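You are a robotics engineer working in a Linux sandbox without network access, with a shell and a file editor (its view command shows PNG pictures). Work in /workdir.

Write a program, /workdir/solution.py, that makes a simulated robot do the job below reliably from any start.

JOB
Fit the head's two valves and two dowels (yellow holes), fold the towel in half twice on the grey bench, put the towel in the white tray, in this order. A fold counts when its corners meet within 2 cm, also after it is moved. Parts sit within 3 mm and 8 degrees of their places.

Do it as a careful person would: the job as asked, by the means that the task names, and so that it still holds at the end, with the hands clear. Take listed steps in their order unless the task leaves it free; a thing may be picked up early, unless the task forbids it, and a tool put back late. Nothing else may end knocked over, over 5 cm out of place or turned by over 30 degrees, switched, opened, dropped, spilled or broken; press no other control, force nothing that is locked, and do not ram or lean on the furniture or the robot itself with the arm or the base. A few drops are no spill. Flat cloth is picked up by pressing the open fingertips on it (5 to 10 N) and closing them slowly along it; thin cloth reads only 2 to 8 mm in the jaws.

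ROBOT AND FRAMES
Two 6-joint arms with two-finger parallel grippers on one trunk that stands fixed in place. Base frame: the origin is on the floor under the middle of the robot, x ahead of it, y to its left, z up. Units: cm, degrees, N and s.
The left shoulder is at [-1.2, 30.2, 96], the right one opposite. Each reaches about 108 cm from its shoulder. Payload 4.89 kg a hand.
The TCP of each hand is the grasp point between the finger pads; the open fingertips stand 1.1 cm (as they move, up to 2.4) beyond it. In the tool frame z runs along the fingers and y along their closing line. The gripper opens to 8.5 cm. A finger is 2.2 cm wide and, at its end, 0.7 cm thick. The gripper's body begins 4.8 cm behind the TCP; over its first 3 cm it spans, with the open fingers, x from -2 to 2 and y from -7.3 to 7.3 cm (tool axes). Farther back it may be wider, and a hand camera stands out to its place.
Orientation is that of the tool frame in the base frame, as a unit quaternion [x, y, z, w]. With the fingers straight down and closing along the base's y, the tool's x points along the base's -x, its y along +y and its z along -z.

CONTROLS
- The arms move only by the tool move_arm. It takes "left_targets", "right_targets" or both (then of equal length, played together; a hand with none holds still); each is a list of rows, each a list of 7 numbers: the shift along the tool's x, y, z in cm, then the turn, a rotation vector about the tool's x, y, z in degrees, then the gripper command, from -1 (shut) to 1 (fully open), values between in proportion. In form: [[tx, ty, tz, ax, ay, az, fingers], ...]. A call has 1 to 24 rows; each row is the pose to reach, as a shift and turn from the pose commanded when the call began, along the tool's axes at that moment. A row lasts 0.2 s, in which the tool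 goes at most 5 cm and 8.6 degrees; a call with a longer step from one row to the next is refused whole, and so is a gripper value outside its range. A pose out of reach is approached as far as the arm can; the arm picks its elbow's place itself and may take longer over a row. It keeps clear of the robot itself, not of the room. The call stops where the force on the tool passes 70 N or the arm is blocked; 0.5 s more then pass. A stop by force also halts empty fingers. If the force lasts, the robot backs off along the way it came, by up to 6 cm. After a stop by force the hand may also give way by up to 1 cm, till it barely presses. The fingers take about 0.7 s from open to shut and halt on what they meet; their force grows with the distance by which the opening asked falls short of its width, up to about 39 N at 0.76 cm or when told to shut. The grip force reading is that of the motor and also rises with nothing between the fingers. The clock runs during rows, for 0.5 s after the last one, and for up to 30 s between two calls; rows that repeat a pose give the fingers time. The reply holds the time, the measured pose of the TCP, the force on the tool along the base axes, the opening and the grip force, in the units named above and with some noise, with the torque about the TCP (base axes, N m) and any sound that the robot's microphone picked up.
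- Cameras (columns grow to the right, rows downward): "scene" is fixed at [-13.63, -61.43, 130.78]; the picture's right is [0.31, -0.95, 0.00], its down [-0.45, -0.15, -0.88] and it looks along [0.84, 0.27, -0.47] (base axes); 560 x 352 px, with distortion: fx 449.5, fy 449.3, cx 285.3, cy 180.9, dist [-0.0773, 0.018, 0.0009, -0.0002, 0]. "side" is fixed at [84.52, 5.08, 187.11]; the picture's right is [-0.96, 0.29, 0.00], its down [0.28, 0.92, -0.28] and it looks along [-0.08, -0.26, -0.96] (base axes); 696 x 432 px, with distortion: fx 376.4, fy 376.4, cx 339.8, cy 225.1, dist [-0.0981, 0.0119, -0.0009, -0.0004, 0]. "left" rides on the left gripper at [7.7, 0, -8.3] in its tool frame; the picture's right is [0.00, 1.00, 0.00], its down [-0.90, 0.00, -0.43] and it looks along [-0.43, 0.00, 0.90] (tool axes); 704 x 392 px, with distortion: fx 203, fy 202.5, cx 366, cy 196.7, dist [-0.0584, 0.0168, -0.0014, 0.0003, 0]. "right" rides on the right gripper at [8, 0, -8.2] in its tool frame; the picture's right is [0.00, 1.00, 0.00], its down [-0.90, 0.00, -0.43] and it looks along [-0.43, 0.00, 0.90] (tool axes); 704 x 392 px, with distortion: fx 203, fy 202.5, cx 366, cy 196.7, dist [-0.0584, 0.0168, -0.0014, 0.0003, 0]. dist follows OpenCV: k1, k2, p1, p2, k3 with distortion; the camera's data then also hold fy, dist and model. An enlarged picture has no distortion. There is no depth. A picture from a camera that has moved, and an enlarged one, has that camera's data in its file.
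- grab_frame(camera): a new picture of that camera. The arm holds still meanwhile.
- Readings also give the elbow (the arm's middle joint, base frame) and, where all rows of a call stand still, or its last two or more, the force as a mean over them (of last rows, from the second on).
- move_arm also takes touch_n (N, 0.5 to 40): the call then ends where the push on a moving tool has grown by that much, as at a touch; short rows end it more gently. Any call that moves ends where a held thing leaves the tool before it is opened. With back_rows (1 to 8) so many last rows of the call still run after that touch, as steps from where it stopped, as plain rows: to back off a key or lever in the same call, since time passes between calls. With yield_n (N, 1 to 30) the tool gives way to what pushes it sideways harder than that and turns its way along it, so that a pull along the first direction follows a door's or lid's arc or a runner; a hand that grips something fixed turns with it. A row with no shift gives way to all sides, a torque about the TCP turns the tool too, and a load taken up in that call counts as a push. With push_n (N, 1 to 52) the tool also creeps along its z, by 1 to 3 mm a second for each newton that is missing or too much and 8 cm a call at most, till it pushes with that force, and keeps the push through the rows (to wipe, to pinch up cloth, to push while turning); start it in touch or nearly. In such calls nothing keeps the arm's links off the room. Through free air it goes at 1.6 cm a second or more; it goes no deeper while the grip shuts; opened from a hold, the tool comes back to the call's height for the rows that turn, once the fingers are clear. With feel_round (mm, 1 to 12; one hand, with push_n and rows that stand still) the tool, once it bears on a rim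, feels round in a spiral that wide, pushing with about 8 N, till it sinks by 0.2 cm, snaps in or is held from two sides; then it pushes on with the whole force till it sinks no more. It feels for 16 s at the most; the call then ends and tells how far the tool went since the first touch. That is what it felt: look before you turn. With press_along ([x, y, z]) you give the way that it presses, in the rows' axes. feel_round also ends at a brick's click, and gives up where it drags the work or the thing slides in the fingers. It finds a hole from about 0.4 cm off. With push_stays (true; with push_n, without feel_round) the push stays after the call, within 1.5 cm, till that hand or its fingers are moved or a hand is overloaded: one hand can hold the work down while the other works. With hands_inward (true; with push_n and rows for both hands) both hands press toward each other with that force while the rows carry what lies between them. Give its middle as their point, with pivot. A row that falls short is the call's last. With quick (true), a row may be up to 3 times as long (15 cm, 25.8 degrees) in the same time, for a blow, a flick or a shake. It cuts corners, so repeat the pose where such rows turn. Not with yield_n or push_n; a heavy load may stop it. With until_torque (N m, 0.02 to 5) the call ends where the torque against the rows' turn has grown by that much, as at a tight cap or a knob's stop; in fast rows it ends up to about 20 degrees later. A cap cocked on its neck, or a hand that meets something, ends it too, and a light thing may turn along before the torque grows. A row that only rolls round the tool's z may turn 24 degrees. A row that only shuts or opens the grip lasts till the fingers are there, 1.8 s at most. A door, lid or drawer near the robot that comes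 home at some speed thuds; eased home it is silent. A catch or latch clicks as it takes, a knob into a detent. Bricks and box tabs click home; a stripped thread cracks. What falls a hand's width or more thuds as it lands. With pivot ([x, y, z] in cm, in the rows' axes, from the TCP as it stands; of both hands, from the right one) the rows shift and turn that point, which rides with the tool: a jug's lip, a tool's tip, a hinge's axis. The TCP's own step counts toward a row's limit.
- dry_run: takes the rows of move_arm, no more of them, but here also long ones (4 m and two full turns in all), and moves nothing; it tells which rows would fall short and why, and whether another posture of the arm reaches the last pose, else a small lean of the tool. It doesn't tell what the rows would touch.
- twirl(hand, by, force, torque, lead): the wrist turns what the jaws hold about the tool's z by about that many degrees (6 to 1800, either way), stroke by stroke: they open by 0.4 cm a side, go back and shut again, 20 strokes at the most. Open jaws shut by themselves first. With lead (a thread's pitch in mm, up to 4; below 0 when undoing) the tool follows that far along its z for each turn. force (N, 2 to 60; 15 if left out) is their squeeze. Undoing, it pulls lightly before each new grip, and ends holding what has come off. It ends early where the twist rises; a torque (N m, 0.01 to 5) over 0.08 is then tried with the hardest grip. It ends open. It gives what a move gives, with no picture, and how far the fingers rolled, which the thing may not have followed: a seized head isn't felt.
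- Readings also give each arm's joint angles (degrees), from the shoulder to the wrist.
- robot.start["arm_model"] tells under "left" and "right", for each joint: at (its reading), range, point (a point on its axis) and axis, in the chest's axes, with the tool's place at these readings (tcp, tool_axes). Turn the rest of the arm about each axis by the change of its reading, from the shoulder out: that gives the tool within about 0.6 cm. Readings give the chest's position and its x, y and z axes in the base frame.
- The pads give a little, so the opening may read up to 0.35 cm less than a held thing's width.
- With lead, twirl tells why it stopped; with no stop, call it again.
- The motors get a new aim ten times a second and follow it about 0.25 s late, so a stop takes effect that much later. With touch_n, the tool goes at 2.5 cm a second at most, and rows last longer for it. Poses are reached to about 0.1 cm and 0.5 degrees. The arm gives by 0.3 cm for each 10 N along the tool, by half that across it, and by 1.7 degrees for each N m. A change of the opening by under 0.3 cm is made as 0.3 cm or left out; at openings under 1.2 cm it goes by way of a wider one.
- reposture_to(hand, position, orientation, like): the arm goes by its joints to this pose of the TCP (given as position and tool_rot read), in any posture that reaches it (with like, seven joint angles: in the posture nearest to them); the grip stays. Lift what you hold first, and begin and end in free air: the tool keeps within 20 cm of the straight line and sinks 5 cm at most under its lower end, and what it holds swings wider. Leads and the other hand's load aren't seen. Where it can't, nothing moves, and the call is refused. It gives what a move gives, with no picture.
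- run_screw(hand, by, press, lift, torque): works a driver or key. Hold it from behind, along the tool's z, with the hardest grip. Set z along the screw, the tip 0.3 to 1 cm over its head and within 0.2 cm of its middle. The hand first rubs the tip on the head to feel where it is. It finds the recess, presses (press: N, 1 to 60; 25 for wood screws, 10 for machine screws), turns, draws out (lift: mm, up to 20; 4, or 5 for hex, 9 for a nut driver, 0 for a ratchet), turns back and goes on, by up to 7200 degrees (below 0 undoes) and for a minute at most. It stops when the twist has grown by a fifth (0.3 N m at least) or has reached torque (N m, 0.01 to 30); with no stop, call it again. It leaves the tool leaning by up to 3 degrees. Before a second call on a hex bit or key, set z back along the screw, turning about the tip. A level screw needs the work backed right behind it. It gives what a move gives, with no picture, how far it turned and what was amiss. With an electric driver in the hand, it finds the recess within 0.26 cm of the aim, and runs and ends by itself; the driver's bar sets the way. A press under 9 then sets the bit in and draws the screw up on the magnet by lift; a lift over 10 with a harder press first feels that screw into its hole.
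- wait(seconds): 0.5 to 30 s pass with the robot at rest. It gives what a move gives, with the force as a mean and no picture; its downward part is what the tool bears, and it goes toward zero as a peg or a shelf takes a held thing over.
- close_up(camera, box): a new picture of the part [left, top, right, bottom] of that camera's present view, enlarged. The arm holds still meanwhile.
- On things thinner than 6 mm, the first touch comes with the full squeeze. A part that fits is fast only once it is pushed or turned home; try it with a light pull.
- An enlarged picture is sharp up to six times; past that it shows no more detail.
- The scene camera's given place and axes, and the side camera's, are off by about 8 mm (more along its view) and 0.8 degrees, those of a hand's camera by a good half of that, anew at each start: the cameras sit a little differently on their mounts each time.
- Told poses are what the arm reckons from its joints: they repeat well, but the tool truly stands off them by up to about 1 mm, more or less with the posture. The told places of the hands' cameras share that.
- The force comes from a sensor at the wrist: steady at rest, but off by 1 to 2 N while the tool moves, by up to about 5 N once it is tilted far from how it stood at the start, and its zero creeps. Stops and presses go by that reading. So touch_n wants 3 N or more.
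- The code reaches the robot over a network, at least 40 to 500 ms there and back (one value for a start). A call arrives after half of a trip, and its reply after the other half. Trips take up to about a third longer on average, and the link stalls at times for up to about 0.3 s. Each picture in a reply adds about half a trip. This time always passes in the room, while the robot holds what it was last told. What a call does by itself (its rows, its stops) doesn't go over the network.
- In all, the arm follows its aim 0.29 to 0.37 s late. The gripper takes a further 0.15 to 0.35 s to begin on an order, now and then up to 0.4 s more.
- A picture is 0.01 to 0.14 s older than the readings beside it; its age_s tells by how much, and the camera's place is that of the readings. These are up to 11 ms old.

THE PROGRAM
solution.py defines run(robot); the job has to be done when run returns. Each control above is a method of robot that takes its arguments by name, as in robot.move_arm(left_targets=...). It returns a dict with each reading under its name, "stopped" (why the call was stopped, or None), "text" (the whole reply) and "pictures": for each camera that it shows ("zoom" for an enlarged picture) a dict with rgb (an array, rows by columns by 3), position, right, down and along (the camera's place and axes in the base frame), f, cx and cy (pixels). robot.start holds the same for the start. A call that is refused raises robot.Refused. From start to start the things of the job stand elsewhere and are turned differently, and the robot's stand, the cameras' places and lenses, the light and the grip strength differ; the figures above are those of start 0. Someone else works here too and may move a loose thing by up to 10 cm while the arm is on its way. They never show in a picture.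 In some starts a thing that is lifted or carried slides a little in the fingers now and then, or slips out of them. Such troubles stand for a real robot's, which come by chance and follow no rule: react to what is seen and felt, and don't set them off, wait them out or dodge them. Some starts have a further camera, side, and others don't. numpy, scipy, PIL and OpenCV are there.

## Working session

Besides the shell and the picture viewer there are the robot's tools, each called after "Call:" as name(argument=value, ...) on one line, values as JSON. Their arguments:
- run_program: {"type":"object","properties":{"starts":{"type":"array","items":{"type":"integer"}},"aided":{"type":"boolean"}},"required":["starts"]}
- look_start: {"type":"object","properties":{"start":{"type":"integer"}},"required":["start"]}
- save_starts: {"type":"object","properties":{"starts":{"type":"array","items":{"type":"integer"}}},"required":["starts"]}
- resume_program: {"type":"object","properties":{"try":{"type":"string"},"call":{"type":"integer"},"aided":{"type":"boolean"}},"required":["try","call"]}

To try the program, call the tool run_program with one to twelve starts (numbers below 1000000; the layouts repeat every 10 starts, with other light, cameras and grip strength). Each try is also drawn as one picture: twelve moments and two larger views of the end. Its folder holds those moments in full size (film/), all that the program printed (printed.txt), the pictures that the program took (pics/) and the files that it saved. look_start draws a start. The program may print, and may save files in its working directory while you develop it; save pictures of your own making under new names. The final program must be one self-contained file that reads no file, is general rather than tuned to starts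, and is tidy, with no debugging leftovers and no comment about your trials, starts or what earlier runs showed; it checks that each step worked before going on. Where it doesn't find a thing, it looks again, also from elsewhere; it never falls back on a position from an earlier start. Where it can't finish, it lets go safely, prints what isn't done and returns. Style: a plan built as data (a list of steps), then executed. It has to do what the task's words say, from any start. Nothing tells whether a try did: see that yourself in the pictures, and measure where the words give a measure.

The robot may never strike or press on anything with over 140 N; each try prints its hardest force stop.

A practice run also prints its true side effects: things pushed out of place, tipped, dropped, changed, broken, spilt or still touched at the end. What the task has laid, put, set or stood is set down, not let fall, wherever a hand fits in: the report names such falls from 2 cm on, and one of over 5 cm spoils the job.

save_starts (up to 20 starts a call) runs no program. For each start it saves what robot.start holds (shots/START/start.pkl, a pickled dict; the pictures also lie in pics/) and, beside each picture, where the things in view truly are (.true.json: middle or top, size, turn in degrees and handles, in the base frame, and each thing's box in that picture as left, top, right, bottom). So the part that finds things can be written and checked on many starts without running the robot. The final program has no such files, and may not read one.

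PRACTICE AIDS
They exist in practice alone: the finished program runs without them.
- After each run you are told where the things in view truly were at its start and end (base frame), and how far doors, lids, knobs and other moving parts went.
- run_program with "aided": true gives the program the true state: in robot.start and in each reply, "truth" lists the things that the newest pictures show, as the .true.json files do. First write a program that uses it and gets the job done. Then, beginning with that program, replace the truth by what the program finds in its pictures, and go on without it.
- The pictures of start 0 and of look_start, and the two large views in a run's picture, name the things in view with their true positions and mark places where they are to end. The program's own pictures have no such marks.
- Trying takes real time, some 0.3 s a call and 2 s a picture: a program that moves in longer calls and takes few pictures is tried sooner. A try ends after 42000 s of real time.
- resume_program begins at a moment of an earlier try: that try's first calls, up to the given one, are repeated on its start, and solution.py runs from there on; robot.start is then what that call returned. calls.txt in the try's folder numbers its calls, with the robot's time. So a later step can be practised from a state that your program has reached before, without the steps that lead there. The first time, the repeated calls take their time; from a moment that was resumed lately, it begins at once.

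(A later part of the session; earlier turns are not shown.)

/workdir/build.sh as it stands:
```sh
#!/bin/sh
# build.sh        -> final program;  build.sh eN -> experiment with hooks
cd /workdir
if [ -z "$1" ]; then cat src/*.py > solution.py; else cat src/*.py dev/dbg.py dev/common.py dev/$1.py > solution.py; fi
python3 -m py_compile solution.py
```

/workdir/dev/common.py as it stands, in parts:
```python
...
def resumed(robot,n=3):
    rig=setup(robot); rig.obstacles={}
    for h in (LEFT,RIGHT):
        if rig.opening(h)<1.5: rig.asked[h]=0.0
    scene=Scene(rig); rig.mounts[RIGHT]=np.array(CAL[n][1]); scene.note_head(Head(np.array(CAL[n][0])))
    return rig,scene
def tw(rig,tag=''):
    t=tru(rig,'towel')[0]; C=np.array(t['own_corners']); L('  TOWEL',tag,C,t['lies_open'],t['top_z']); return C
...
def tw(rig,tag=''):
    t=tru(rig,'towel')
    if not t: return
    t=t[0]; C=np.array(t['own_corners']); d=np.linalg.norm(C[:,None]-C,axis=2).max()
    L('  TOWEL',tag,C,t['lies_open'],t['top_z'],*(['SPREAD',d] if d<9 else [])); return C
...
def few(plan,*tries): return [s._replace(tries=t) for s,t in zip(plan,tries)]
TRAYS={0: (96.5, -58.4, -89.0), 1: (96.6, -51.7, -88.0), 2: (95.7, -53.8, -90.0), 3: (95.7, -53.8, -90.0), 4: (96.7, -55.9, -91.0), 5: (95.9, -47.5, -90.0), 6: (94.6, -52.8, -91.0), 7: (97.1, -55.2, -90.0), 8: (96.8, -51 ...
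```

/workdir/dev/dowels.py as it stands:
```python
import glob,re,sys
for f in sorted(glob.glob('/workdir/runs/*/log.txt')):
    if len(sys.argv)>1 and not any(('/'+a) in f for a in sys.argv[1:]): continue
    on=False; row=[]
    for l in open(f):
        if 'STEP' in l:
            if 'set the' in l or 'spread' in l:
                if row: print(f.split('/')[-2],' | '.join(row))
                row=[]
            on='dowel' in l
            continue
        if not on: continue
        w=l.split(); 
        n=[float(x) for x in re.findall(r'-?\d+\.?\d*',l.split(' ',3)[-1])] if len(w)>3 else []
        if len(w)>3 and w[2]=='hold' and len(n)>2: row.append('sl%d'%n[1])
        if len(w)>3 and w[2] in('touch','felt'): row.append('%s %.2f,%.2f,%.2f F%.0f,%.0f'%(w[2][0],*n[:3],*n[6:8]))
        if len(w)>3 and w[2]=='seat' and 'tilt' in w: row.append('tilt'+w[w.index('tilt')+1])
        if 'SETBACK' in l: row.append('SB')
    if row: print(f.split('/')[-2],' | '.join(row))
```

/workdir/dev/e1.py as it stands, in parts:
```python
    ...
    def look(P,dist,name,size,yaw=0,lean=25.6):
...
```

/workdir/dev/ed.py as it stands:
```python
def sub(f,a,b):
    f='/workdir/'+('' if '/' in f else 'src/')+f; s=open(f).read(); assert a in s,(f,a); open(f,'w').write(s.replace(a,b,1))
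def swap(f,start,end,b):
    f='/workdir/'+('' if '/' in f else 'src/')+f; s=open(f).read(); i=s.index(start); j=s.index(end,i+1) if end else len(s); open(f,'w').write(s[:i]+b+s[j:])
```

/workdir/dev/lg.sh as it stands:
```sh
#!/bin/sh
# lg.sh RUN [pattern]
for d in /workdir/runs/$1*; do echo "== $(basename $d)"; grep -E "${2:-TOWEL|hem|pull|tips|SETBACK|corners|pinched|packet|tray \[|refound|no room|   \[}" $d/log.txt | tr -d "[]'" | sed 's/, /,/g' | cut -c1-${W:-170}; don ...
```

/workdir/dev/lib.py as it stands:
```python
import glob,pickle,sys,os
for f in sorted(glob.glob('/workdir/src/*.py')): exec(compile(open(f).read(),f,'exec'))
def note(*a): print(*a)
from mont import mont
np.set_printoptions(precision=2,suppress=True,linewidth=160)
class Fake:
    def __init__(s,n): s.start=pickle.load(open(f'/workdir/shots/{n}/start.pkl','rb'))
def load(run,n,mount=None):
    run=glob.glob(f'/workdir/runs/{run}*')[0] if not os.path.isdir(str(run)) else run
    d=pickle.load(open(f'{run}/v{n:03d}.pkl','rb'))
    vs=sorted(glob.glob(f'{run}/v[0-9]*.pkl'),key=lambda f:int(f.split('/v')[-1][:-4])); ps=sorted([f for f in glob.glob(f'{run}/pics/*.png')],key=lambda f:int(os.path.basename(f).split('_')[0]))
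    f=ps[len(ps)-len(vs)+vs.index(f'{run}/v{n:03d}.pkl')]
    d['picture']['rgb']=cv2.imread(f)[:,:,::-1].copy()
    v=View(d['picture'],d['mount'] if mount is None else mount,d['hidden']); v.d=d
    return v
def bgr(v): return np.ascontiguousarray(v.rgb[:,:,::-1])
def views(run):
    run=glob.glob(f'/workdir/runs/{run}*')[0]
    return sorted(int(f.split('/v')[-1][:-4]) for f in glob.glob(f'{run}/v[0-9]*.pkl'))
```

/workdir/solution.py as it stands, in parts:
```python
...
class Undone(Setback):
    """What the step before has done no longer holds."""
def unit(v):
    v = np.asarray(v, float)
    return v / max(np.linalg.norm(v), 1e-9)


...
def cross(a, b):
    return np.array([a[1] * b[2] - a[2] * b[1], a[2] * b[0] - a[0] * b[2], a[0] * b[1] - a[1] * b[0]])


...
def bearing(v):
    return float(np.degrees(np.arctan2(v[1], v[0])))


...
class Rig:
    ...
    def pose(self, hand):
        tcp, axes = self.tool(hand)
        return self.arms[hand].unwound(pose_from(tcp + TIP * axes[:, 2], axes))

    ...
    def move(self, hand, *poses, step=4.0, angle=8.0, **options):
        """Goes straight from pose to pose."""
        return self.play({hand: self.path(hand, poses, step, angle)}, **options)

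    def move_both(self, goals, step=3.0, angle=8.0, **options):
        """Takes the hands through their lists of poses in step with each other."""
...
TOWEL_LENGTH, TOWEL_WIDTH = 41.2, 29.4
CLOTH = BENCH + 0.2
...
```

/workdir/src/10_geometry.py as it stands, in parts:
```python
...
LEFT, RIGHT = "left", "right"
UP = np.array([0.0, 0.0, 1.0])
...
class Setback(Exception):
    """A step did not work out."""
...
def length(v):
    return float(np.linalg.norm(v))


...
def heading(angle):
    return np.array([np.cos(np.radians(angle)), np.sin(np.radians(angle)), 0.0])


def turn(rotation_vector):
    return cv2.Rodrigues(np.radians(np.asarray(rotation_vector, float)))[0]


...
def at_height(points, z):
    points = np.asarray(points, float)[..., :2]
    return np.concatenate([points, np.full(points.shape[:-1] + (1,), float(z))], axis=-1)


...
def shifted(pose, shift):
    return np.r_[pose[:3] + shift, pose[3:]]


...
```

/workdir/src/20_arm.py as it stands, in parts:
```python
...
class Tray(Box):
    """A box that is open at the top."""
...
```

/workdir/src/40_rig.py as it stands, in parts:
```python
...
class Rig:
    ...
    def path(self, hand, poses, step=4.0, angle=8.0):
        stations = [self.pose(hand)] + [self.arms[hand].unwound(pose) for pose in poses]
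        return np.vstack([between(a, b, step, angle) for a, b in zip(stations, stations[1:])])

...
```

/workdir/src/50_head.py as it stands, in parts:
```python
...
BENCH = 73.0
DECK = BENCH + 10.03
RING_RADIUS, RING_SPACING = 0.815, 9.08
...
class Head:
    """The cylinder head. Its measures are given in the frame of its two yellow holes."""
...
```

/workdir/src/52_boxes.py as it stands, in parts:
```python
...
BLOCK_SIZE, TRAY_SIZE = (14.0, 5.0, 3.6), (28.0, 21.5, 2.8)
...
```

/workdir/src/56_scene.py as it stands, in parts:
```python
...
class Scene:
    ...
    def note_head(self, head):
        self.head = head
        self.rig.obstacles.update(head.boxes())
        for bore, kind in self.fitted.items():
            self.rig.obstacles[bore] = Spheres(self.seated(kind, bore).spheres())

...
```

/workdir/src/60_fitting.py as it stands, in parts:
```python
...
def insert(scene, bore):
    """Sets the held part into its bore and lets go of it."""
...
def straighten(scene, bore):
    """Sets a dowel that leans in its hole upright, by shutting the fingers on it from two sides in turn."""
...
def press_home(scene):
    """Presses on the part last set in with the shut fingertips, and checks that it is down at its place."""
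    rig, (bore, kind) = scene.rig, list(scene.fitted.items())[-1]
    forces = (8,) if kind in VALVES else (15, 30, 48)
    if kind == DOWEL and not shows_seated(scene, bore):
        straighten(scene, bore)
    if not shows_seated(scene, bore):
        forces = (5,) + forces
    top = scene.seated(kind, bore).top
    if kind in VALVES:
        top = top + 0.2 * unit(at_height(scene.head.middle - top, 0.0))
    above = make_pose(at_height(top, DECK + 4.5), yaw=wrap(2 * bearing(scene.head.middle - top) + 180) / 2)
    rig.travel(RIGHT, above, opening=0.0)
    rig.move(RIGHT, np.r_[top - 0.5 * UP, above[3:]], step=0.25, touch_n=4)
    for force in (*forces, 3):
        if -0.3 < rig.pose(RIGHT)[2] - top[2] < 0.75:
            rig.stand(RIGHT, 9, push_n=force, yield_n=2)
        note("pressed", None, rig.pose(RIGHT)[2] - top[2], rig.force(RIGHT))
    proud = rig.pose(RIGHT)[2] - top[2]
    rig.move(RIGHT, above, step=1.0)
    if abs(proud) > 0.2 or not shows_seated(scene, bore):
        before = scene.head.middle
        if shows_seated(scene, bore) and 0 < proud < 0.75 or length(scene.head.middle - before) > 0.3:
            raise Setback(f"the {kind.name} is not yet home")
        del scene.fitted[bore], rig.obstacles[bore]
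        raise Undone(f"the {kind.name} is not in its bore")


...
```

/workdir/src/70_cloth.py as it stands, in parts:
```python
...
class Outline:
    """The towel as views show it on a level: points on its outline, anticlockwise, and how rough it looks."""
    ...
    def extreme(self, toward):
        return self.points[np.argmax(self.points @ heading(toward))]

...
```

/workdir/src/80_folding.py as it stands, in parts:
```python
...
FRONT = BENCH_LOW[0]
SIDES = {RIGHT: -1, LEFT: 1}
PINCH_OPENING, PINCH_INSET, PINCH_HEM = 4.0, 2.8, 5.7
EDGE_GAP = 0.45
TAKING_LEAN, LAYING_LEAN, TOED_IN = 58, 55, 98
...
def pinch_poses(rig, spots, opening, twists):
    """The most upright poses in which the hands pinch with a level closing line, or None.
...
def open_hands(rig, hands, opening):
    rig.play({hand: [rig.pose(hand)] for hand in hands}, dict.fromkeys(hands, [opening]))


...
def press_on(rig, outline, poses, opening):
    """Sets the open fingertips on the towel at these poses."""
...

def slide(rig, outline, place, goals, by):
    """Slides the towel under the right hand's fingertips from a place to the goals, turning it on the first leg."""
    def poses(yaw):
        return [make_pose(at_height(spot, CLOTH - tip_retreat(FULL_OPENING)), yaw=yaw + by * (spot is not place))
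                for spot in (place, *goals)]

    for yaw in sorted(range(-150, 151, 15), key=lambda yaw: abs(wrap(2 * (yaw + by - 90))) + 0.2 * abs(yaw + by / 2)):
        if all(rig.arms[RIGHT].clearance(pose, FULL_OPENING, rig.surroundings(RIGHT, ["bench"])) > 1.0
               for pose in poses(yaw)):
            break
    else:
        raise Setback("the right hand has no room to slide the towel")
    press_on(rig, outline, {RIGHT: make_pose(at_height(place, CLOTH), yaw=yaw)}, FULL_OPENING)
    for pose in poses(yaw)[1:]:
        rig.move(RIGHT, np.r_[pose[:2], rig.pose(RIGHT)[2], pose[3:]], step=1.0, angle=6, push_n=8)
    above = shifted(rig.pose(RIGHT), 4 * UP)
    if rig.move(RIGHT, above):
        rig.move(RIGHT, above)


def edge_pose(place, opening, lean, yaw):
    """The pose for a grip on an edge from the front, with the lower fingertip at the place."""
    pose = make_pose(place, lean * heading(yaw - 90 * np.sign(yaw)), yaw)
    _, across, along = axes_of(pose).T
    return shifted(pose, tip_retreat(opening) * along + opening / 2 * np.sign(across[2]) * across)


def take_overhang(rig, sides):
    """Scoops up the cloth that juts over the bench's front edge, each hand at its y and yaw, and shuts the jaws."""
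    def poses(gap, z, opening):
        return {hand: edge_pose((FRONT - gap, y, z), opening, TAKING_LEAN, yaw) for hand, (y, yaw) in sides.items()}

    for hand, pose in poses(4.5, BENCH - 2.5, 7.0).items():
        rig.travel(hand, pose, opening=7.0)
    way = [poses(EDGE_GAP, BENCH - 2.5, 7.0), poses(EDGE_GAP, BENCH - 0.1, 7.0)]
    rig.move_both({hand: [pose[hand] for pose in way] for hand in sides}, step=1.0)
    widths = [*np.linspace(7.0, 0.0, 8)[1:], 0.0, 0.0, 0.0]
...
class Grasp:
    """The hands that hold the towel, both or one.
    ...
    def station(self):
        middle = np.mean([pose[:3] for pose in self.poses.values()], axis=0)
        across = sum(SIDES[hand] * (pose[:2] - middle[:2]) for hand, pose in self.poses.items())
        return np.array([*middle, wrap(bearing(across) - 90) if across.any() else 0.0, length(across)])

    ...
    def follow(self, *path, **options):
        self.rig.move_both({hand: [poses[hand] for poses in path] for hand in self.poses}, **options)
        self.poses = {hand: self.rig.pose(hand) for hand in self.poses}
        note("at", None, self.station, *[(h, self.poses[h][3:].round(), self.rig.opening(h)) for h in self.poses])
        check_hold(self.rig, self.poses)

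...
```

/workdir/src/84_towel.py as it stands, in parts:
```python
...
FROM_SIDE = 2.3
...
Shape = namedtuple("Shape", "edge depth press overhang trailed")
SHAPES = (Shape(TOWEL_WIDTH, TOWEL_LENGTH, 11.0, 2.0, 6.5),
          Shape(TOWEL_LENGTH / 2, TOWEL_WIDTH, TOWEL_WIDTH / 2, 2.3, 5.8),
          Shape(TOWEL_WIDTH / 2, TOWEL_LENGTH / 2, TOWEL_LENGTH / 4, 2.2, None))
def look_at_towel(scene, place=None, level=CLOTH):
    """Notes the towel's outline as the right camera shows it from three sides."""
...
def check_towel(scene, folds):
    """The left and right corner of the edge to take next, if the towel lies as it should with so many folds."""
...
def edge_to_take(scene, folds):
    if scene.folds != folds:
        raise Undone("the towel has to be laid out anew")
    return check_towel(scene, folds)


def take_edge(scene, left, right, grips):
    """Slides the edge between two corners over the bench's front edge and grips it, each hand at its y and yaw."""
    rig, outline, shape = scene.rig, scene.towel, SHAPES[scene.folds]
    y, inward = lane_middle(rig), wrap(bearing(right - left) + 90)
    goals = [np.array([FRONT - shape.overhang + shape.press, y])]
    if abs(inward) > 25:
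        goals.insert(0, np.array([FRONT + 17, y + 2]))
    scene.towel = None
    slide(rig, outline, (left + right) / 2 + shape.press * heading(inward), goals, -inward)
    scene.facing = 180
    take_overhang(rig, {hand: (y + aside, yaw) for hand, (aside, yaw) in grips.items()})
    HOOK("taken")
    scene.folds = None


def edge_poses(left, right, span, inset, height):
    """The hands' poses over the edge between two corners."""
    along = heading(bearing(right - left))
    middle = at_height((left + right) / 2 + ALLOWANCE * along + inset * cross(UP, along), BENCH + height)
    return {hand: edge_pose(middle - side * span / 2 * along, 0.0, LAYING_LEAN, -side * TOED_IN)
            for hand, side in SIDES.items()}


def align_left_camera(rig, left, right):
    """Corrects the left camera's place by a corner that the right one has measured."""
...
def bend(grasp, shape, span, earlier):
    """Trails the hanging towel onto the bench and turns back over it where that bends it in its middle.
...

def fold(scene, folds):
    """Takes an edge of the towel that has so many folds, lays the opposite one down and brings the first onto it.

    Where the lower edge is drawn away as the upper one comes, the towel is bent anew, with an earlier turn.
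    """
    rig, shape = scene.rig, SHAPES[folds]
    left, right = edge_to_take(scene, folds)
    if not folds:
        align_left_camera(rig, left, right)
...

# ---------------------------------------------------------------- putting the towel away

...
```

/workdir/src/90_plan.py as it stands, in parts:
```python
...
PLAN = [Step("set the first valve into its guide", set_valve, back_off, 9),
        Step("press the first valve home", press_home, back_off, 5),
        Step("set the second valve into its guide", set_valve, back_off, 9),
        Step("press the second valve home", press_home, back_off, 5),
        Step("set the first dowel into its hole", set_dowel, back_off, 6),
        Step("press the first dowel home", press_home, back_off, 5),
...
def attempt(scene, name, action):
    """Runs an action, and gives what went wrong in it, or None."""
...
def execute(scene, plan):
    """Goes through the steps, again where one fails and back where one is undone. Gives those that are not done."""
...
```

Call:
resume_program(try="055_start42", call=261, aided=true)

```text
start 42: the program ran to its end; ended at 550 s after 31 calls; force stops 0; side effects: none; picture: runs/059_start42/film.png
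truly, at the start (base frame, cm): scraped cylinder head middle [67.6, -44.4, 78.0], turned 116.0 degrees; big lapped valve middle [80.9, -67.0, 73.8], turned -42.0 degrees; small lapped valve middle [57.9, -70.1, 73.4], turned 103.0 degrees; dowel sleeve middle [69.0, -61.5, 77.6], turned -89.0 degrees; dowel sleeve middle [69.1, -64.9, 77.6], turned -89.0 degrees; towel middle [80.0, -12.6, 75.0], its own corners [[78.7, -17.0, 73.1], [86.2, -21.5, 74.8], [89.7, -5.8, 73.1], [68.3, 0.0, 73.1]], 33% lying open; grey bench top [83.4, -28.8, 73.0], turned -90.0 degrees; white tray top [95.7, -53.8, 73.4], turned -90.0 degrees
truly, at the end (base frame, cm): scraped cylinder head middle [67.7, -44.2, 78.0], turned 113.0 degrees; big lapped valve middle [67.5, -43.6, 77.8], turned -121.0 degrees; small lapped valve middle [70.4, -42.6, 77.7], turned 57.0 degrees; dowel sleeve middle [71.2, -39.4, 83.2], turned -92.0 degrees; dowel sleeve middle [66.5, -47.2, 83.2], turned 160.0 degrees; towel middle [80.0, -12.6, 75.0], its own corners [[78.7, -17.0, 73.1], [86.2, -21.5, 74.8], [89.7, -5.8, 73.1], [68.3, 0.0, 73.1]], 33% lying open; grey bench top [83.4, -28.8, 73.0], turned -90.0 degrees; white tray top [95.7, -53.8, 73.4], turned -90.0 degrees; valve block middle [73.8, -63.1, 75.2], turned -89.0 degrees; white tray middle [95.7, -53.8, 74.4], turned -90.0 degrees
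```

Call:
resume_program(try="055_start42", call=275, aided=true)

```text
start 42: the program ran to its end; ended at 574 s after 31 calls; force stops 0; side effects: none; picture: runs/060_start42/film.png
truly, at the start (base frame, cm): scraped cylinder head middle [67.6, -44.4, 78.0], turned 116.0 degrees; big lapped valve middle [80.9, -67.0, 73.8], turned -42.0 degrees; small lapped valve middle [57.9, -70.1, 73.4], turned 103.0 degrees; dowel sleeve middle [69.0, -61.5, 77.6], turned -89.0 degrees; dowel sleeve middle [69.1, -64.9, 77.6], turned -89.0 degrees; towel middle [80.0, -12.6, 75.0], its own corners [[78.7, -17.0, 73.1], [86.2, -21.5, 74.8], [89.7, -5.8, 73.1], [68.3, 0.0, 73.1]], 33% lying open; grey bench top [83.4, -28.8, 73.0], turned -90.0 degrees; white tray top [95.7, -53.8, 73.4], turned -90.0 degrees
truly, at the end (base frame, cm): scraped cylinder head middle [67.7, -44.2, 78.0], turned 113.0 degrees; big lapped valve middle [67.5, -43.6, 77.8], turned -121.0 degrees; small lapped valve middle [70.4, -42.6, 77.7], turned 57.0 degrees; dowel sleeve middle [71.3, -39.4, 83.2], turned -92.0 degrees; dowel sleeve middle [66.5, -47.1, 83.2], turned 158.0 degrees; towel middle [80.0, -12.6, 75.0], its own corners [[78.7, -17.0, 73.1], [86.2, -21.5, 74.8], [89.7, -5.8, 73.1], [68.3, 0.0, 73.1]], 33% lying open; grey bench top [83.4, -28.8, 73.0], turned -90.0 degrees; white tray top [95.7, -53.8, 73.4], turned -90.0 degrees; valve block middle [73.8, -63.1, 75.2], turned -89.0 degrees; white tray middle [95.7, -53.8, 74.4], turned -90.0 degrees
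```

```bash
cd /workdir && W=200 dev/lg.sh 059 . ; W=200 dev/lg.sh 060 .
```

```text
== 059_start42
1 497s STEP press the second dowel home
4 499s seat dowel < dowel -0.06,0.32,-0.57 tilt 19 0 > 0.22,0.15,0.57
7 506s straighten 0.95 0.02,-0.04,-4.08,-0.11,0.04,-0.03 -1.0,-1.7,0.5
8 508s straighten 0.93 0.03,-0.03,-4.09,0.15,0.06,-0.03 -3.6,-0.6,11.4
13 521s straighten 0.93 -0.05,0.12,-4.12,-0.39,0.34,-0.08 -1.5,2.1,1.1
14 523s straighten 0.93 -0.05,0.13,-4.13,-0.24,0.27,-0.08 -3.2,1.9,11.9
19 528s seat dowel < dowel 0.01,0.25,-0.57 tilt 2 0 > 0.67,0.64,0.68
22 538s pressed 0.5 -0.6,0.1,13.8
23 541s pressed 0.34 -1.3,0.4,28.6
24 544s pressed -0.12 0.5,-0.9,46.7
25 546s pressed -0.09 -1.8,-0.7,5.0
29 550s seat dowel < dowel 0.02,0.2,0.03 tilt 1 0 > 0.68,0.68,0.7
== 060_start42
1 521s STEP press the second dowel home
4 522s seat dowel < dowel -0.06,0.34,-0.37 tilt 15 0 > 0.27,0.19,0.7
7 530s straighten 0.95 -0.07,0.02,-4.17,-0.17,0.19,0.08 -1.3,-1.9,0.7
8 532s straighten 0.93 -0.06,0.02,-4.18,0.0,0.0,0.08 -4.0,-0.7,11.5
13 545s straighten 0.93 -0.04,0.04,-3.99,-0.19,0.17,-0.08 -2.5,1.4,2.9
14 547s straighten 0.93 -0.05,0.06,-4.01,-0.15,0.06,-0.08 -6.4,1.1,12.6
19 552s seat dowel < dowel 0.0,0.23,-0.27 tilt 2 0 > 0.58,0.62,0.63
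22 562s pressed 0.25 -0.7,0.3,13.4
23 565s pressed 0.05 -1.7,-0.3,27.3
24 568s pressed -0.12 -2.2,-1.6,46.9
25 570s pressed -0.1 -0.7,-1.0,4.8
29 574s seat dowel < dowel 0.01,0.12,0.03 tilt 1 0 > 0.65,0.68,0.69
```

```bash
cd /workdir && cat dev/e34.py && cat > dev/p1.py <<'EOF'
from ed import *
sub('60_fitting.py','(15, 30, 48)','(15, 30, 51)')
swap('84_towel.py','def fold(scene, folds):','# ---------------------------------------------------------------- putting','''def turn_over(rig, folds, span):
    """Lays the held towel's lower edge down and the held edge onto it. Gives the corners that then meet.

    Where the lower edge is drawn away as the upper one comes, the towel is bent anew, with an earlier turn.
    """
    grasp, shape, earlier = Grasp(rig), SHAPES[folds], 0.0
    inset = shape.overhang - EDGE_GAP + 0.1 + 0.25 * folds
    for allowed in (1.2, 1.3, 1.5, 1.8):
        tips = bend(grasp, shape, span, earlier)
        if tips is None:
            continue
        grasp.follow(edge_poses(*tips, span, inset + 1.4, 3.0), edge_poses(*tips, span, inset, 1.5), step=0.5)
        nearest = [Outline([rig.look(hand)]).extreme(180)[0] for hand in (LEFT, RIGHT)]
        drawn = np.clip(tips[:, 0] - nearest, 0, 3).mean()
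        note("drawn", None, drawn)
        tw(rig)
        if drawn < allowed:
            break
        earlier += 1.0
    else:
        raise Setback("the towel's lower edge does not lie where it should")
    open_hands(rig, SIDES, 1.3)
    grasp.follow(*({hand: shifted(pose, back) for hand, pose in grasp.poses.items()}
                   for back in ((-4, 0, 0.5), (-7, 0, 5))), step=0.7)
    return tips


def fold(scene, folds):
    """Takes an edge of the towel that has so many folds, and brings it onto the opposite one."""
    left, right = edge_to_take(scene, folds)
    if not folds:
        align_left_camera(scene.rig, left, right)
    span = length(right - left) - 2 * FROM_SIDE
    take_edge(scene, left, right, {hand: (side * span / 2, -side * TOED_IN) for hand, side in SIDES.items()})
    tips = turn_over(scene.rig, folds, span)
    scene.facing = 90
    look_at_towel(scene, tips.mean(axis=0) + [SHAPES[folds].depth / 4, 0, 0])
    check_towel(scene, folds + 1)


''')
EOF
python3 dev/p1.py && cat > dev/e40.py <<'EOF'
# resume after "taken": append HOLES,MR,ML,FOLDS,TRAY,UPTO
def run(robot):
    rig,scene=resumed(robot,0)
    rig.mounts[RIGHT]=np.array(MR,float); rig.mounts[LEFT]=np.array(ML,float)
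    scene.note_head(Head(at_height(HOLES,DECK)))
    rig.obstacles['tray']=Tray((*TRAYS[TRAY][:2],BENCH+1.4),TRAY_SIZE,TRAYS[TRAY][2])
    def first(scene):
        tips=turn_over(rig,FOLDS,Grasp(rig).station[4]); scene.facing=90
        look_at_towel(scene, tips.mean(axis=0) + [SHAPES[FOLDS].depth / 4, 0, 0]); check_towel(scene, FOLDS + 1)
    if attempt(scene,'first',first) is None: execute(scene,few(PLAN[10+FOLDS:UPTO],1,1))
EOF
./build.sh e40 && python3 - <<'EOF'
import sys; sys.path.insert(0,'/workdir/dev')
from lib import *
# holes from the true centre and yaw
c=np.array([74.8,-34.9,0]); yaw=24+125.4
m=c-turn(yaw*UP)@[1.36,-.51,0]
print([list((m+k*RING_SPACING/2*heading(yaw))[:2].round(2)) for k in (-1,1)])
EOF
```

```text
def run(robot):
    rig,scene=resumed(robot,N)
    t=TRAYS[N]; rig.obstacles['tray']=Tray((t[0],t[1],74.4),TRAY_SIZE,t[2])
    scene.folds,scene.facing,scene.spreads=FOLDS,90,1
    if PLACE: look_at_towel(scene,PLACE)
    else: attempt(scene,'rec',put_towel_down)
    plan=few(PLAN[8:],*TRIES)
    execute(scene,plan[0 if FOLDS is None else FOLDS+1:])
[[np.float64(79.62), np.float64(-38.34)], [np.float64(71.8), np.float64(-33.72)]]
```

```bash
cd /workdir && echo "HOLES,MR,ML,FOLDS,TRAY,UPTO=[[79.62,-38.34],[71.8,-33.72]],[-0.37,-0.11,-0.99,-0.15,0.42,-0.05],[-0.23,0.01,-0.36,0,0,0],0,4,12" >> solution.py && tail -2 solution.py
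```

```text
    if attempt(scene,'first',first) is None: execute(scene,few(PLAN[10+FOLDS:UPTO],1,1))
HOLES,MR,ML,FOLDS,TRAY,UPTO=[[79.62,-38.34],[71.8,-33.72]],[-0.37,-0.11,-0.99,-0.15,0.42,-0.05],[-0.23,0.01,-0.36,0,0,0],0,4,12
```

Call:
resume_program(try="055_start44", call=337, aided=true)

```text
start 44: the program ran to its end; ended at 782 s after 23 calls; force stops 0; side effects: none; picture: runs/061_start44/film.png
truly, at the start (base frame, cm): scraped cylinder head middle [68.7, -32.7, 78.0], turned 25.0 degrees; big lapped valve middle [78.5, -69.7, 73.8], turned 129.0 degrees; small lapped valve middle [70.9, -66.8, 73.7], turned -114.0 degrees; dowel sleeve middle [66.5, -54.1, 77.6], turned -72.0 degrees; dowel sleeve middle [67.5, -57.3, 77.6], turned -72.0 degrees; towel middle [80.1, -4.1, 75.0], its own corners [[80.7, -8.8, 73.1], [91.7, -9.0, 76.1], [86.3, 2.3, 73.1], [65.4, 0.1, 73.1]], 32% lying open; grey bench top [83.4, -28.8, 73.0], turned -90.0 degrees; white tray top [96.7, -55.9, 73.4], turned -91.0 degrees; valve block middle [71.6, -54.3, 75.2], turned -72.0 degrees
truly, at the end (base frame, cm): scraped cylinder head middle [74.8, -34.9, 78.0], turned 24.0 degrees; big lapped valve middle [75.4, -34.7, 77.8], turned 172.0 degrees; small lapped valve middle [76.4, -37.5, 77.7], turned -32.0 degrees; dowel sleeve middle [79.6, -38.4, 83.2], turned -7.0 degrees; dowel sleeve middle [71.8, -33.8, 83.2], turned 49.0 degrees; towel middle [70.5, -5.6, 73.2], its own corners [[60.9, 8.9, 73.1], [60.4, -20.5, 73.2], [59.1, -18.9, 73.3], [61.7, 10.2, 73.2]], 51% lying open; grey bench top [83.4, -28.8, 73.0], turned -90.0 degrees; white tray top [96.7, -55.9, 73.4], turned -91.0 degrees
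first: the towel's corners do not meet
```

```bash
cd /workdir && W=200 dev/lg.sh 061 'TOWEL|ahead|tips|drawn|SETB|packet|STEP'
```

```text
== 061_start44
5 749s ahead -3.87
9 756s tips 61.83,10.31,73.2,59.96,-19.5,73.2
  TOWEL  63.6,7.5,81.4,64.4,-21.7,80.6,59.8,-18.9,73.8,61.9,10.1,73.2 0.51 81.4
12 761s drawn 0.38
  TOWEL  61.5,8.7,75.9,60.7,-20.5,75.1,59.3,-18.8,73.4,61.7,10.2,73.2 0.51 75.9
  TOWEL  60.9,8.9,73.1,60.4,-20.5,73.2,59.1,-18.9,73.3,61.7,10.2,73.2 0.51 74.6
21 782s packet 81.68,8.54,61.24,10.15,59.38,-20.51,79.89,-20.91 -0.1,1.31,-0.09,0.1 -0.77 0.32 0.0
21 782s SETBACK Setback("the towels corners do not meet") 
```

```bash
cd /workdir && cat > dev/taken.py <<'EOF'
import glob,re,sys,numpy as np
for f in sorted(glob.glob('/workdir/runs/*/log.txt')):
    if len(sys.argv)>1 and not any(('/'+a) in f for a in sys.argv[1:]): continue
    L=open(f).read().split('\n'); last=None
    for i,l in enumerate(L):
        if 'STEP' in l: step=l.split('STEP')[1]
        if 'TOWEL' in l:
            n=np.array([float(x) for x in re.findall(r'-?\d+\.?\d*',l)][:13]); C=n[:12].reshape(4,3)
            if 'taken' in l and 'step' in dir():
                near=C[C[:,0]<59]; near=near[np.argsort(-near[:,1])]
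                prev=last[np.where(C[:,0]<59)[0]] if last is not None else near
                prev=prev[np.argsort(-prev[:,1])]
                ang=np.degrees(np.arctan2(*(prev[0]-prev[-1])[:2])) if len(prev)>1 else 0
                print(f.split('/')[-2],step[-11:],'open',n[12],'turn %.0f'%ang,near.round(1).tolist())
            last=C
EOF
python3 dev/taken.py 05 | cut -c1-150
```

```text
051_start4 wel in half open 0.57 turn 1 [[55.2, 10.9, 74.6], [55.3, -18.4, 74.6]]
051_start4  half again open 0.51 turn 18 [[54.8, -13.6, 74.8], [55.1, -13.9, 74.7]]
051_start4 in the tray open 0.26 turn 0 []
053_start33 wel in half open 0.49 turn -4 [[55.7, 5.4, 74.0], [55.5, -23.7, 74.1]]
053_start33  half again open 0.54 turn -74 [[55.2, -17.3, 74.4], [54.9, -19.8, 74.8]]
053_start40 wel in half open 0.52 turn -9 [[56.8, 6.5, 73.3], [55.3, -21.6, 74.6]]
053_start40  half again open 0.51 turn -45 [[55.5, -17.2, 74.6], [55.1, -17.3, 74.7]]
053_start40 in the tray open 0.26 turn 0 []
053_start41 wel in half open 0.48 turn -11 [[55.3, 5.4, 74.6], [55.3, -23.7, 74.6]]
053_start41  half again open 0.51 turn 6 [[55.0, -19.1, 74.7], [55.5, -19.2, 74.5]]
053_start41 in the tray open 0.25 turn 0 []
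055_start43 wel in half open 0.52 turn 1 [[55.4, 5.4, 74.5], [55.4, -23.8, 74.2]]
055_start43  half again open 0.51 turn 17 [[55.0, -19.1, 74.7], [55.6, -19.3, 74.5]]
055_start43 in the tray open 0.25 turn 0 []
055_start44 wel in half open 0.5 turn -7 [[54.9, 7.9, 74.7], [55.8, -21.3, 73.7]]
055_start45 wel in half open 0.52 turn -5 [[55.9, 6.1, 73.7], [55.3, -23.5, 74.4]]
055_start45  half again open 0.5 turn 63 [[55.2, -19.1, 74.7], [55.3, -19.2, 74.4]]
055_start45 in the tray open 0.25 turn 0 []
```

```bash
cd /workdir && cat > dev/p1.py <<'EOF'
from ed import *
sub('80_folding.py','''        rig.move(RIGHT, np.r_[pose[:2], rig.pose(RIGHT)[2], pose[3:]], step=1.0, angle=6, push_n=8)
    above = shifted(rig.pose(RIGHT), 4 * UP)
    if rig.move(RIGHT, above):
        rig.move(RIGHT, above)
''','''        rig.move(RIGHT, np.r_[pose[:2], rig.pose(RIGHT)[2], pose[3:]], step=1.0, angle=6, push_n=8)
    lift_off(rig, [RIGHT])


def slide_by_corners(rig, outline, corners, goals, inset):
    """Slides a left and a right corner of the towel to their goals, with a hand this far behind each."""
    def spots(left, right):
        along = unit(right - left)
        return {hand: (corner + side * 4.0 * along + inset * cross(UP, along), bearing(-side * along))
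                for hand, corner, side in ((RIGHT, right, -1), (LEFT, left, 1))}

    for twist in (0, 30, -30, 90, -90):
        first, last = (pinch_poses(rig, spots(*pair), PINCH_OPENING, [twist]) for pair in (corners, goals))
        if first and last:
            break
    else:
        raise Undone("the hands have no room to slide the towel")
    note("corner slide", None, first, last)
    press_on(rig, outline, first, PINCH_OPENING)
    rig.move_both({hand: [rig.pose(hand) + last[hand] - first[hand]] for hand in first}, step=0.7, angle=4, push_n=8)
    lift_off(rig, first)
''')
sub('80_folding.py','''def slide(rig,''','''def lift_off(rig, hands):
    above = {hand: [shifted(rig.pose(hand), 4 * UP)] for hand in hands}
    if rig.move_both(above):
        rig.move_both(above)


def slide(rig,''')
sub('84_towel.py','Shape(TOWEL_WIDTH, TOWEL_LENGTH, 11.0,','Shape(TOWEL_WIDTH, TOWEL_LENGTH, 6.0,')
sub('84_towel.py','''    goals = [np.array([FRONT - shape.overhang + shape.press, y])]
    if abs(inward) > 25:
        goals.insert(0, np.array([FRONT + 17, y + 2]))
    scene.towel = None
    slide(rig, outline, (left + right) / 2 + shape.press * heading(inward), goals, -inward)
''','''    scene.towel = None
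    if scene.folds:
        goals = [(FRONT + 17, y + 2)] * (abs(inward) > 25) + [(FRONT - shape.overhang + shape.press, y)]
        slide(rig, outline, (left + right) / 2 + shape.press * heading(inward), goals, -inward)
    else:
        goals = [(FRONT - shape.overhang, y + side * length(right - left) / 2) for side in (1, -1)]
        slide_by_corners(rig, outline, (left, right), at_height(goals, CLOTH), shape.press)
''')
sub('80_folding.py','''raise Undone("the hands have no room to slide''','''raise Setback("the hands have no room to slide''')
EOF
python3 dev/p1.py && cat > dev/e41.py <<'EOF'
# resume with free hands: append HOLES,MR,FOLDS,TRAY,PLACE,FACING,TRIES
def run(robot):
    rig,scene=resumed(robot,0)
    rig.mounts[RIGHT]=np.array(MR,float)
    scene.note_head(Head(at_height(HOLES,DECK)))
    rig.obstacles['tray']=Tray((*TRAYS[TRAY][:2],BENCH+1.4),TRAY_SIZE,TRAYS[TRAY][2])
    scene.folds,scene.facing,scene.spreads=FOLDS,FACING,1
    if PLACE: look_at_towel(scene,PLACE)
    else: attempt(scene,'rec',put_towel_down)
    plan=few(PLAN[8:],*TRIES); first=0 if FOLDS is None else FOLDS+1
    if first:
        action=plan[0].action; state=[0]
        def once(scene):
            state[0]+=1
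            if state[0]>1: action(scene)
        def skip(k):
            act=plan[k].action; n=[0]
            def f(scene):
                n[0]+=1
                if n[0]>1: act(scene)
            return plan[k]._replace(action=f,tries=plan[k].tries+1)
        plan=[skip(k) if k<first else plan[k] for k in range(len(plan))]
    execute(scene,plan)
EOF
./build.sh e41 && echo "HOLES,MR,FOLDS,TRAY,PLACE,FACING,TRIES=[[79.62,-38.34],[71.8,-33.72]],[-0.37,-0.11,-0.99,-0.15,0.42,-0.05],0,4,(72,-6),180,(2,3,2,2)" >> solution.py && tail -1 solution.py
```

```text
HOLES,MR,FOLDS,TRAY,PLACE,FACING,TRIES=[[79.62,-38.34],[71.8,-33.72]],[-0.37,-0.11,-0.99,-0.15,0.42,-0.05],0,4,(72,-6),180,(2,3,2,2)
```

Call:
resume_program(try="055_start44", call=319, aided=true)

```text
start 44: the program ran to its end; ended at 953 s after 116 calls; force stops 0; side effects: none; picture: runs/062_start44/film.png
truly, at the start (base frame, cm): scraped cylinder head middle [68.7, -32.7, 78.0], turned 25.0 degrees; big lapped valve middle [78.5, -69.7, 73.8], turned 129.0 degrees; small lapped valve middle [70.9, -66.8, 73.7], turned -114.0 degrees; dowel sleeve middle [66.5, -54.1, 77.6], turned -72.0 degrees; dowel sleeve middle [67.5, -57.3, 77.6], turned -72.0 degrees; towel middle [80.1, -4.1, 75.0], its own corners [[80.7, -8.8, 73.1], [91.7, -9.0, 76.1], [86.3, 2.3, 73.1], [65.4, 0.1, 73.1]], 32% lying open; grey bench top [83.4, -28.8, 73.0], turned -90.0 degrees; white tray top [96.7, -55.9, 73.4], turned -91.0 degrees; valve block middle [71.6, -54.3, 75.2], turned -72.0 degrees
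truly, at the end (base frame, cm): scraped cylinder head middle [74.8, -34.9, 78.0], turned 24.0 degrees; big lapped valve middle [75.4, -34.7, 77.8], turned 172.0 degrees; towel middle [95.8, -56.3, 73.8], its own corners [[87.9, -47.1, 73.5], [89.0, -46.5, 74.3], [88.1, -46.8, 73.7], [88.1, -46.7, 73.6]], 26% lying open; grey bench top [83.4, -28.8, 73.0], turned -90.0 degrees; white tray top [96.7, -55.9, 73.4], turned -91.0 degrees; white tray middle [96.7, -55.9, 74.4], turned -91.0 degrees; valve block middle [71.6, -54.3, 75.2], turned -72.0 degrees
```

```bash
cd /workdir && W=200 dev/lg.sh 062 'TOWEL|ahead|tips|drawn|SETB|packet|STEP|slide|taken|   \['
```

```text
== 062_start44
  TOWEL  61.9,3.4,73.2,65.6,-25.9,73.1,81.4,-18.1,74.2,81.6,5.1,74.2 0.5 77.8
7 681s STEP spread the towel
7 681s STEP fold the towel in half
12 700s corner slide {right: 71.26,-21.15,73.2,0.67,-4.96,97.69,left: 68.36,0.33,73.2,2.01,-14.87,-82.31} {right: 61.3,-16.75,73.2,0.0,-0.0,90.0,left: 61.3,4.93,73.2,0.0,0.0,-90.0}
26 741s taken right,1.9,-1.3,10.9,0.2 left,1.4,-1.0,7.5,0.16
  TOWEL taken 55.4,8.4,74.5,55.2,-20.8,74.6,71.8,-15.4,74.2,75.0,7.7,74.2 0.5 77.8
32 761s ahead -1.25
36 768s tips 61.97,8.4,73.2,62.86,-21.74,73.2
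  TOWEL  66.6,7.7,81.2,66.6,-21.3,81.3,62.6,-20.9,74.0,61.9,8.0,73.2 0.5 81.3
39 773s drawn 0.6
  TOWEL  62.2,7.2,75.7,62.9,-22.0,75.7,61.5,-21.0,73.8,61.8,8.0,73.3 0.51 75.7
  TOWEL  61.6,7.3,73.3,62.4,-22.1,73.2,61.4,-21.0,73.2,61.8,8.0,73.3 0.51 74.5
48 793s packet 82.05,7.88,61.52,7.87,61.65,-22.1,82.05,-21.79 -0.07,0.58,-0.2,0.27 -0.56 0.25 0.0
48 793s STEP fold the towel in half again
48 793s packet 82.05,7.88,61.52,7.87,61.65,-22.1,82.05,-21.79 -0.07,0.58,-0.2,0.27 -0.56 0.25 0.0
61 829s taken right,0.8,-1.3,9.0,0.23 left,2.1,-1.1,8.9,0.23
  TOWEL taken 55.6,-16.1,74.5,84.8,-15.3,73.2,83.8,-16.3,73.1,55.1,-15.8,74.7 0.51 74.7
67 846s ahead -0.05
71 851s tips 63.46,4.64,73.2,62.57,-15.8,73.2
  TOWEL  68.4,-16.5,81.1,62.6,-14.9,73.1,63.1,-15.7,73.3,67.9,-16.3,81.3 0.27 81.3
74 856s drawn 0.44
  TOWEL  63.6,-16.3,75.6,61.7,-14.8,73.1,62.1,-15.6,73.3,63.1,-16.0,75.8 0.26 75.8 SPREAD 3.48
  TOWEL  63.1,-16.3,73.3,61.7,-15.0,73.1,62.1,-15.7,73.4,62.4,-16.1,73.3 0.26 75.0 SPREAD 1.92
83 876s packet 77.41,4.42,62.61,4.79,61.7,-16.37,76.57,-16.38 0.1,0.58,0.17,0.21 -0.53 0.12 0.0
83 876s STEP put the towel in the tray
83 876s packet 77.41,4.42,62.61,4.79,61.7,-16.37,76.57,-16.38 0.1,0.58,0.17,0.21 -0.53 0.12 0.0
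95 909s taken right,2.2,-2.2,10.7,0.36
  TOWEL taken 75.8,-12.3,73.4,74.5,-13.7,73.1,75.3,-13.3,73.4,75.7,-13.0,73.3 0.26 74.8 SPREAD 1.93
  TOWEL  87.9,-47.1,73.5,89.0,-46.5,74.3,88.1,-46.8,73.7,88.1,-46.7,73.6 0.26 75.5 SPREAD 1.49
114 953s packet 89.29,-67.02,103.83,-66.42,102.5,-45.95,88.14,-46.78 -0.14,-0.09,-0.31,-0.32 -0.26 0.14 0.0
```

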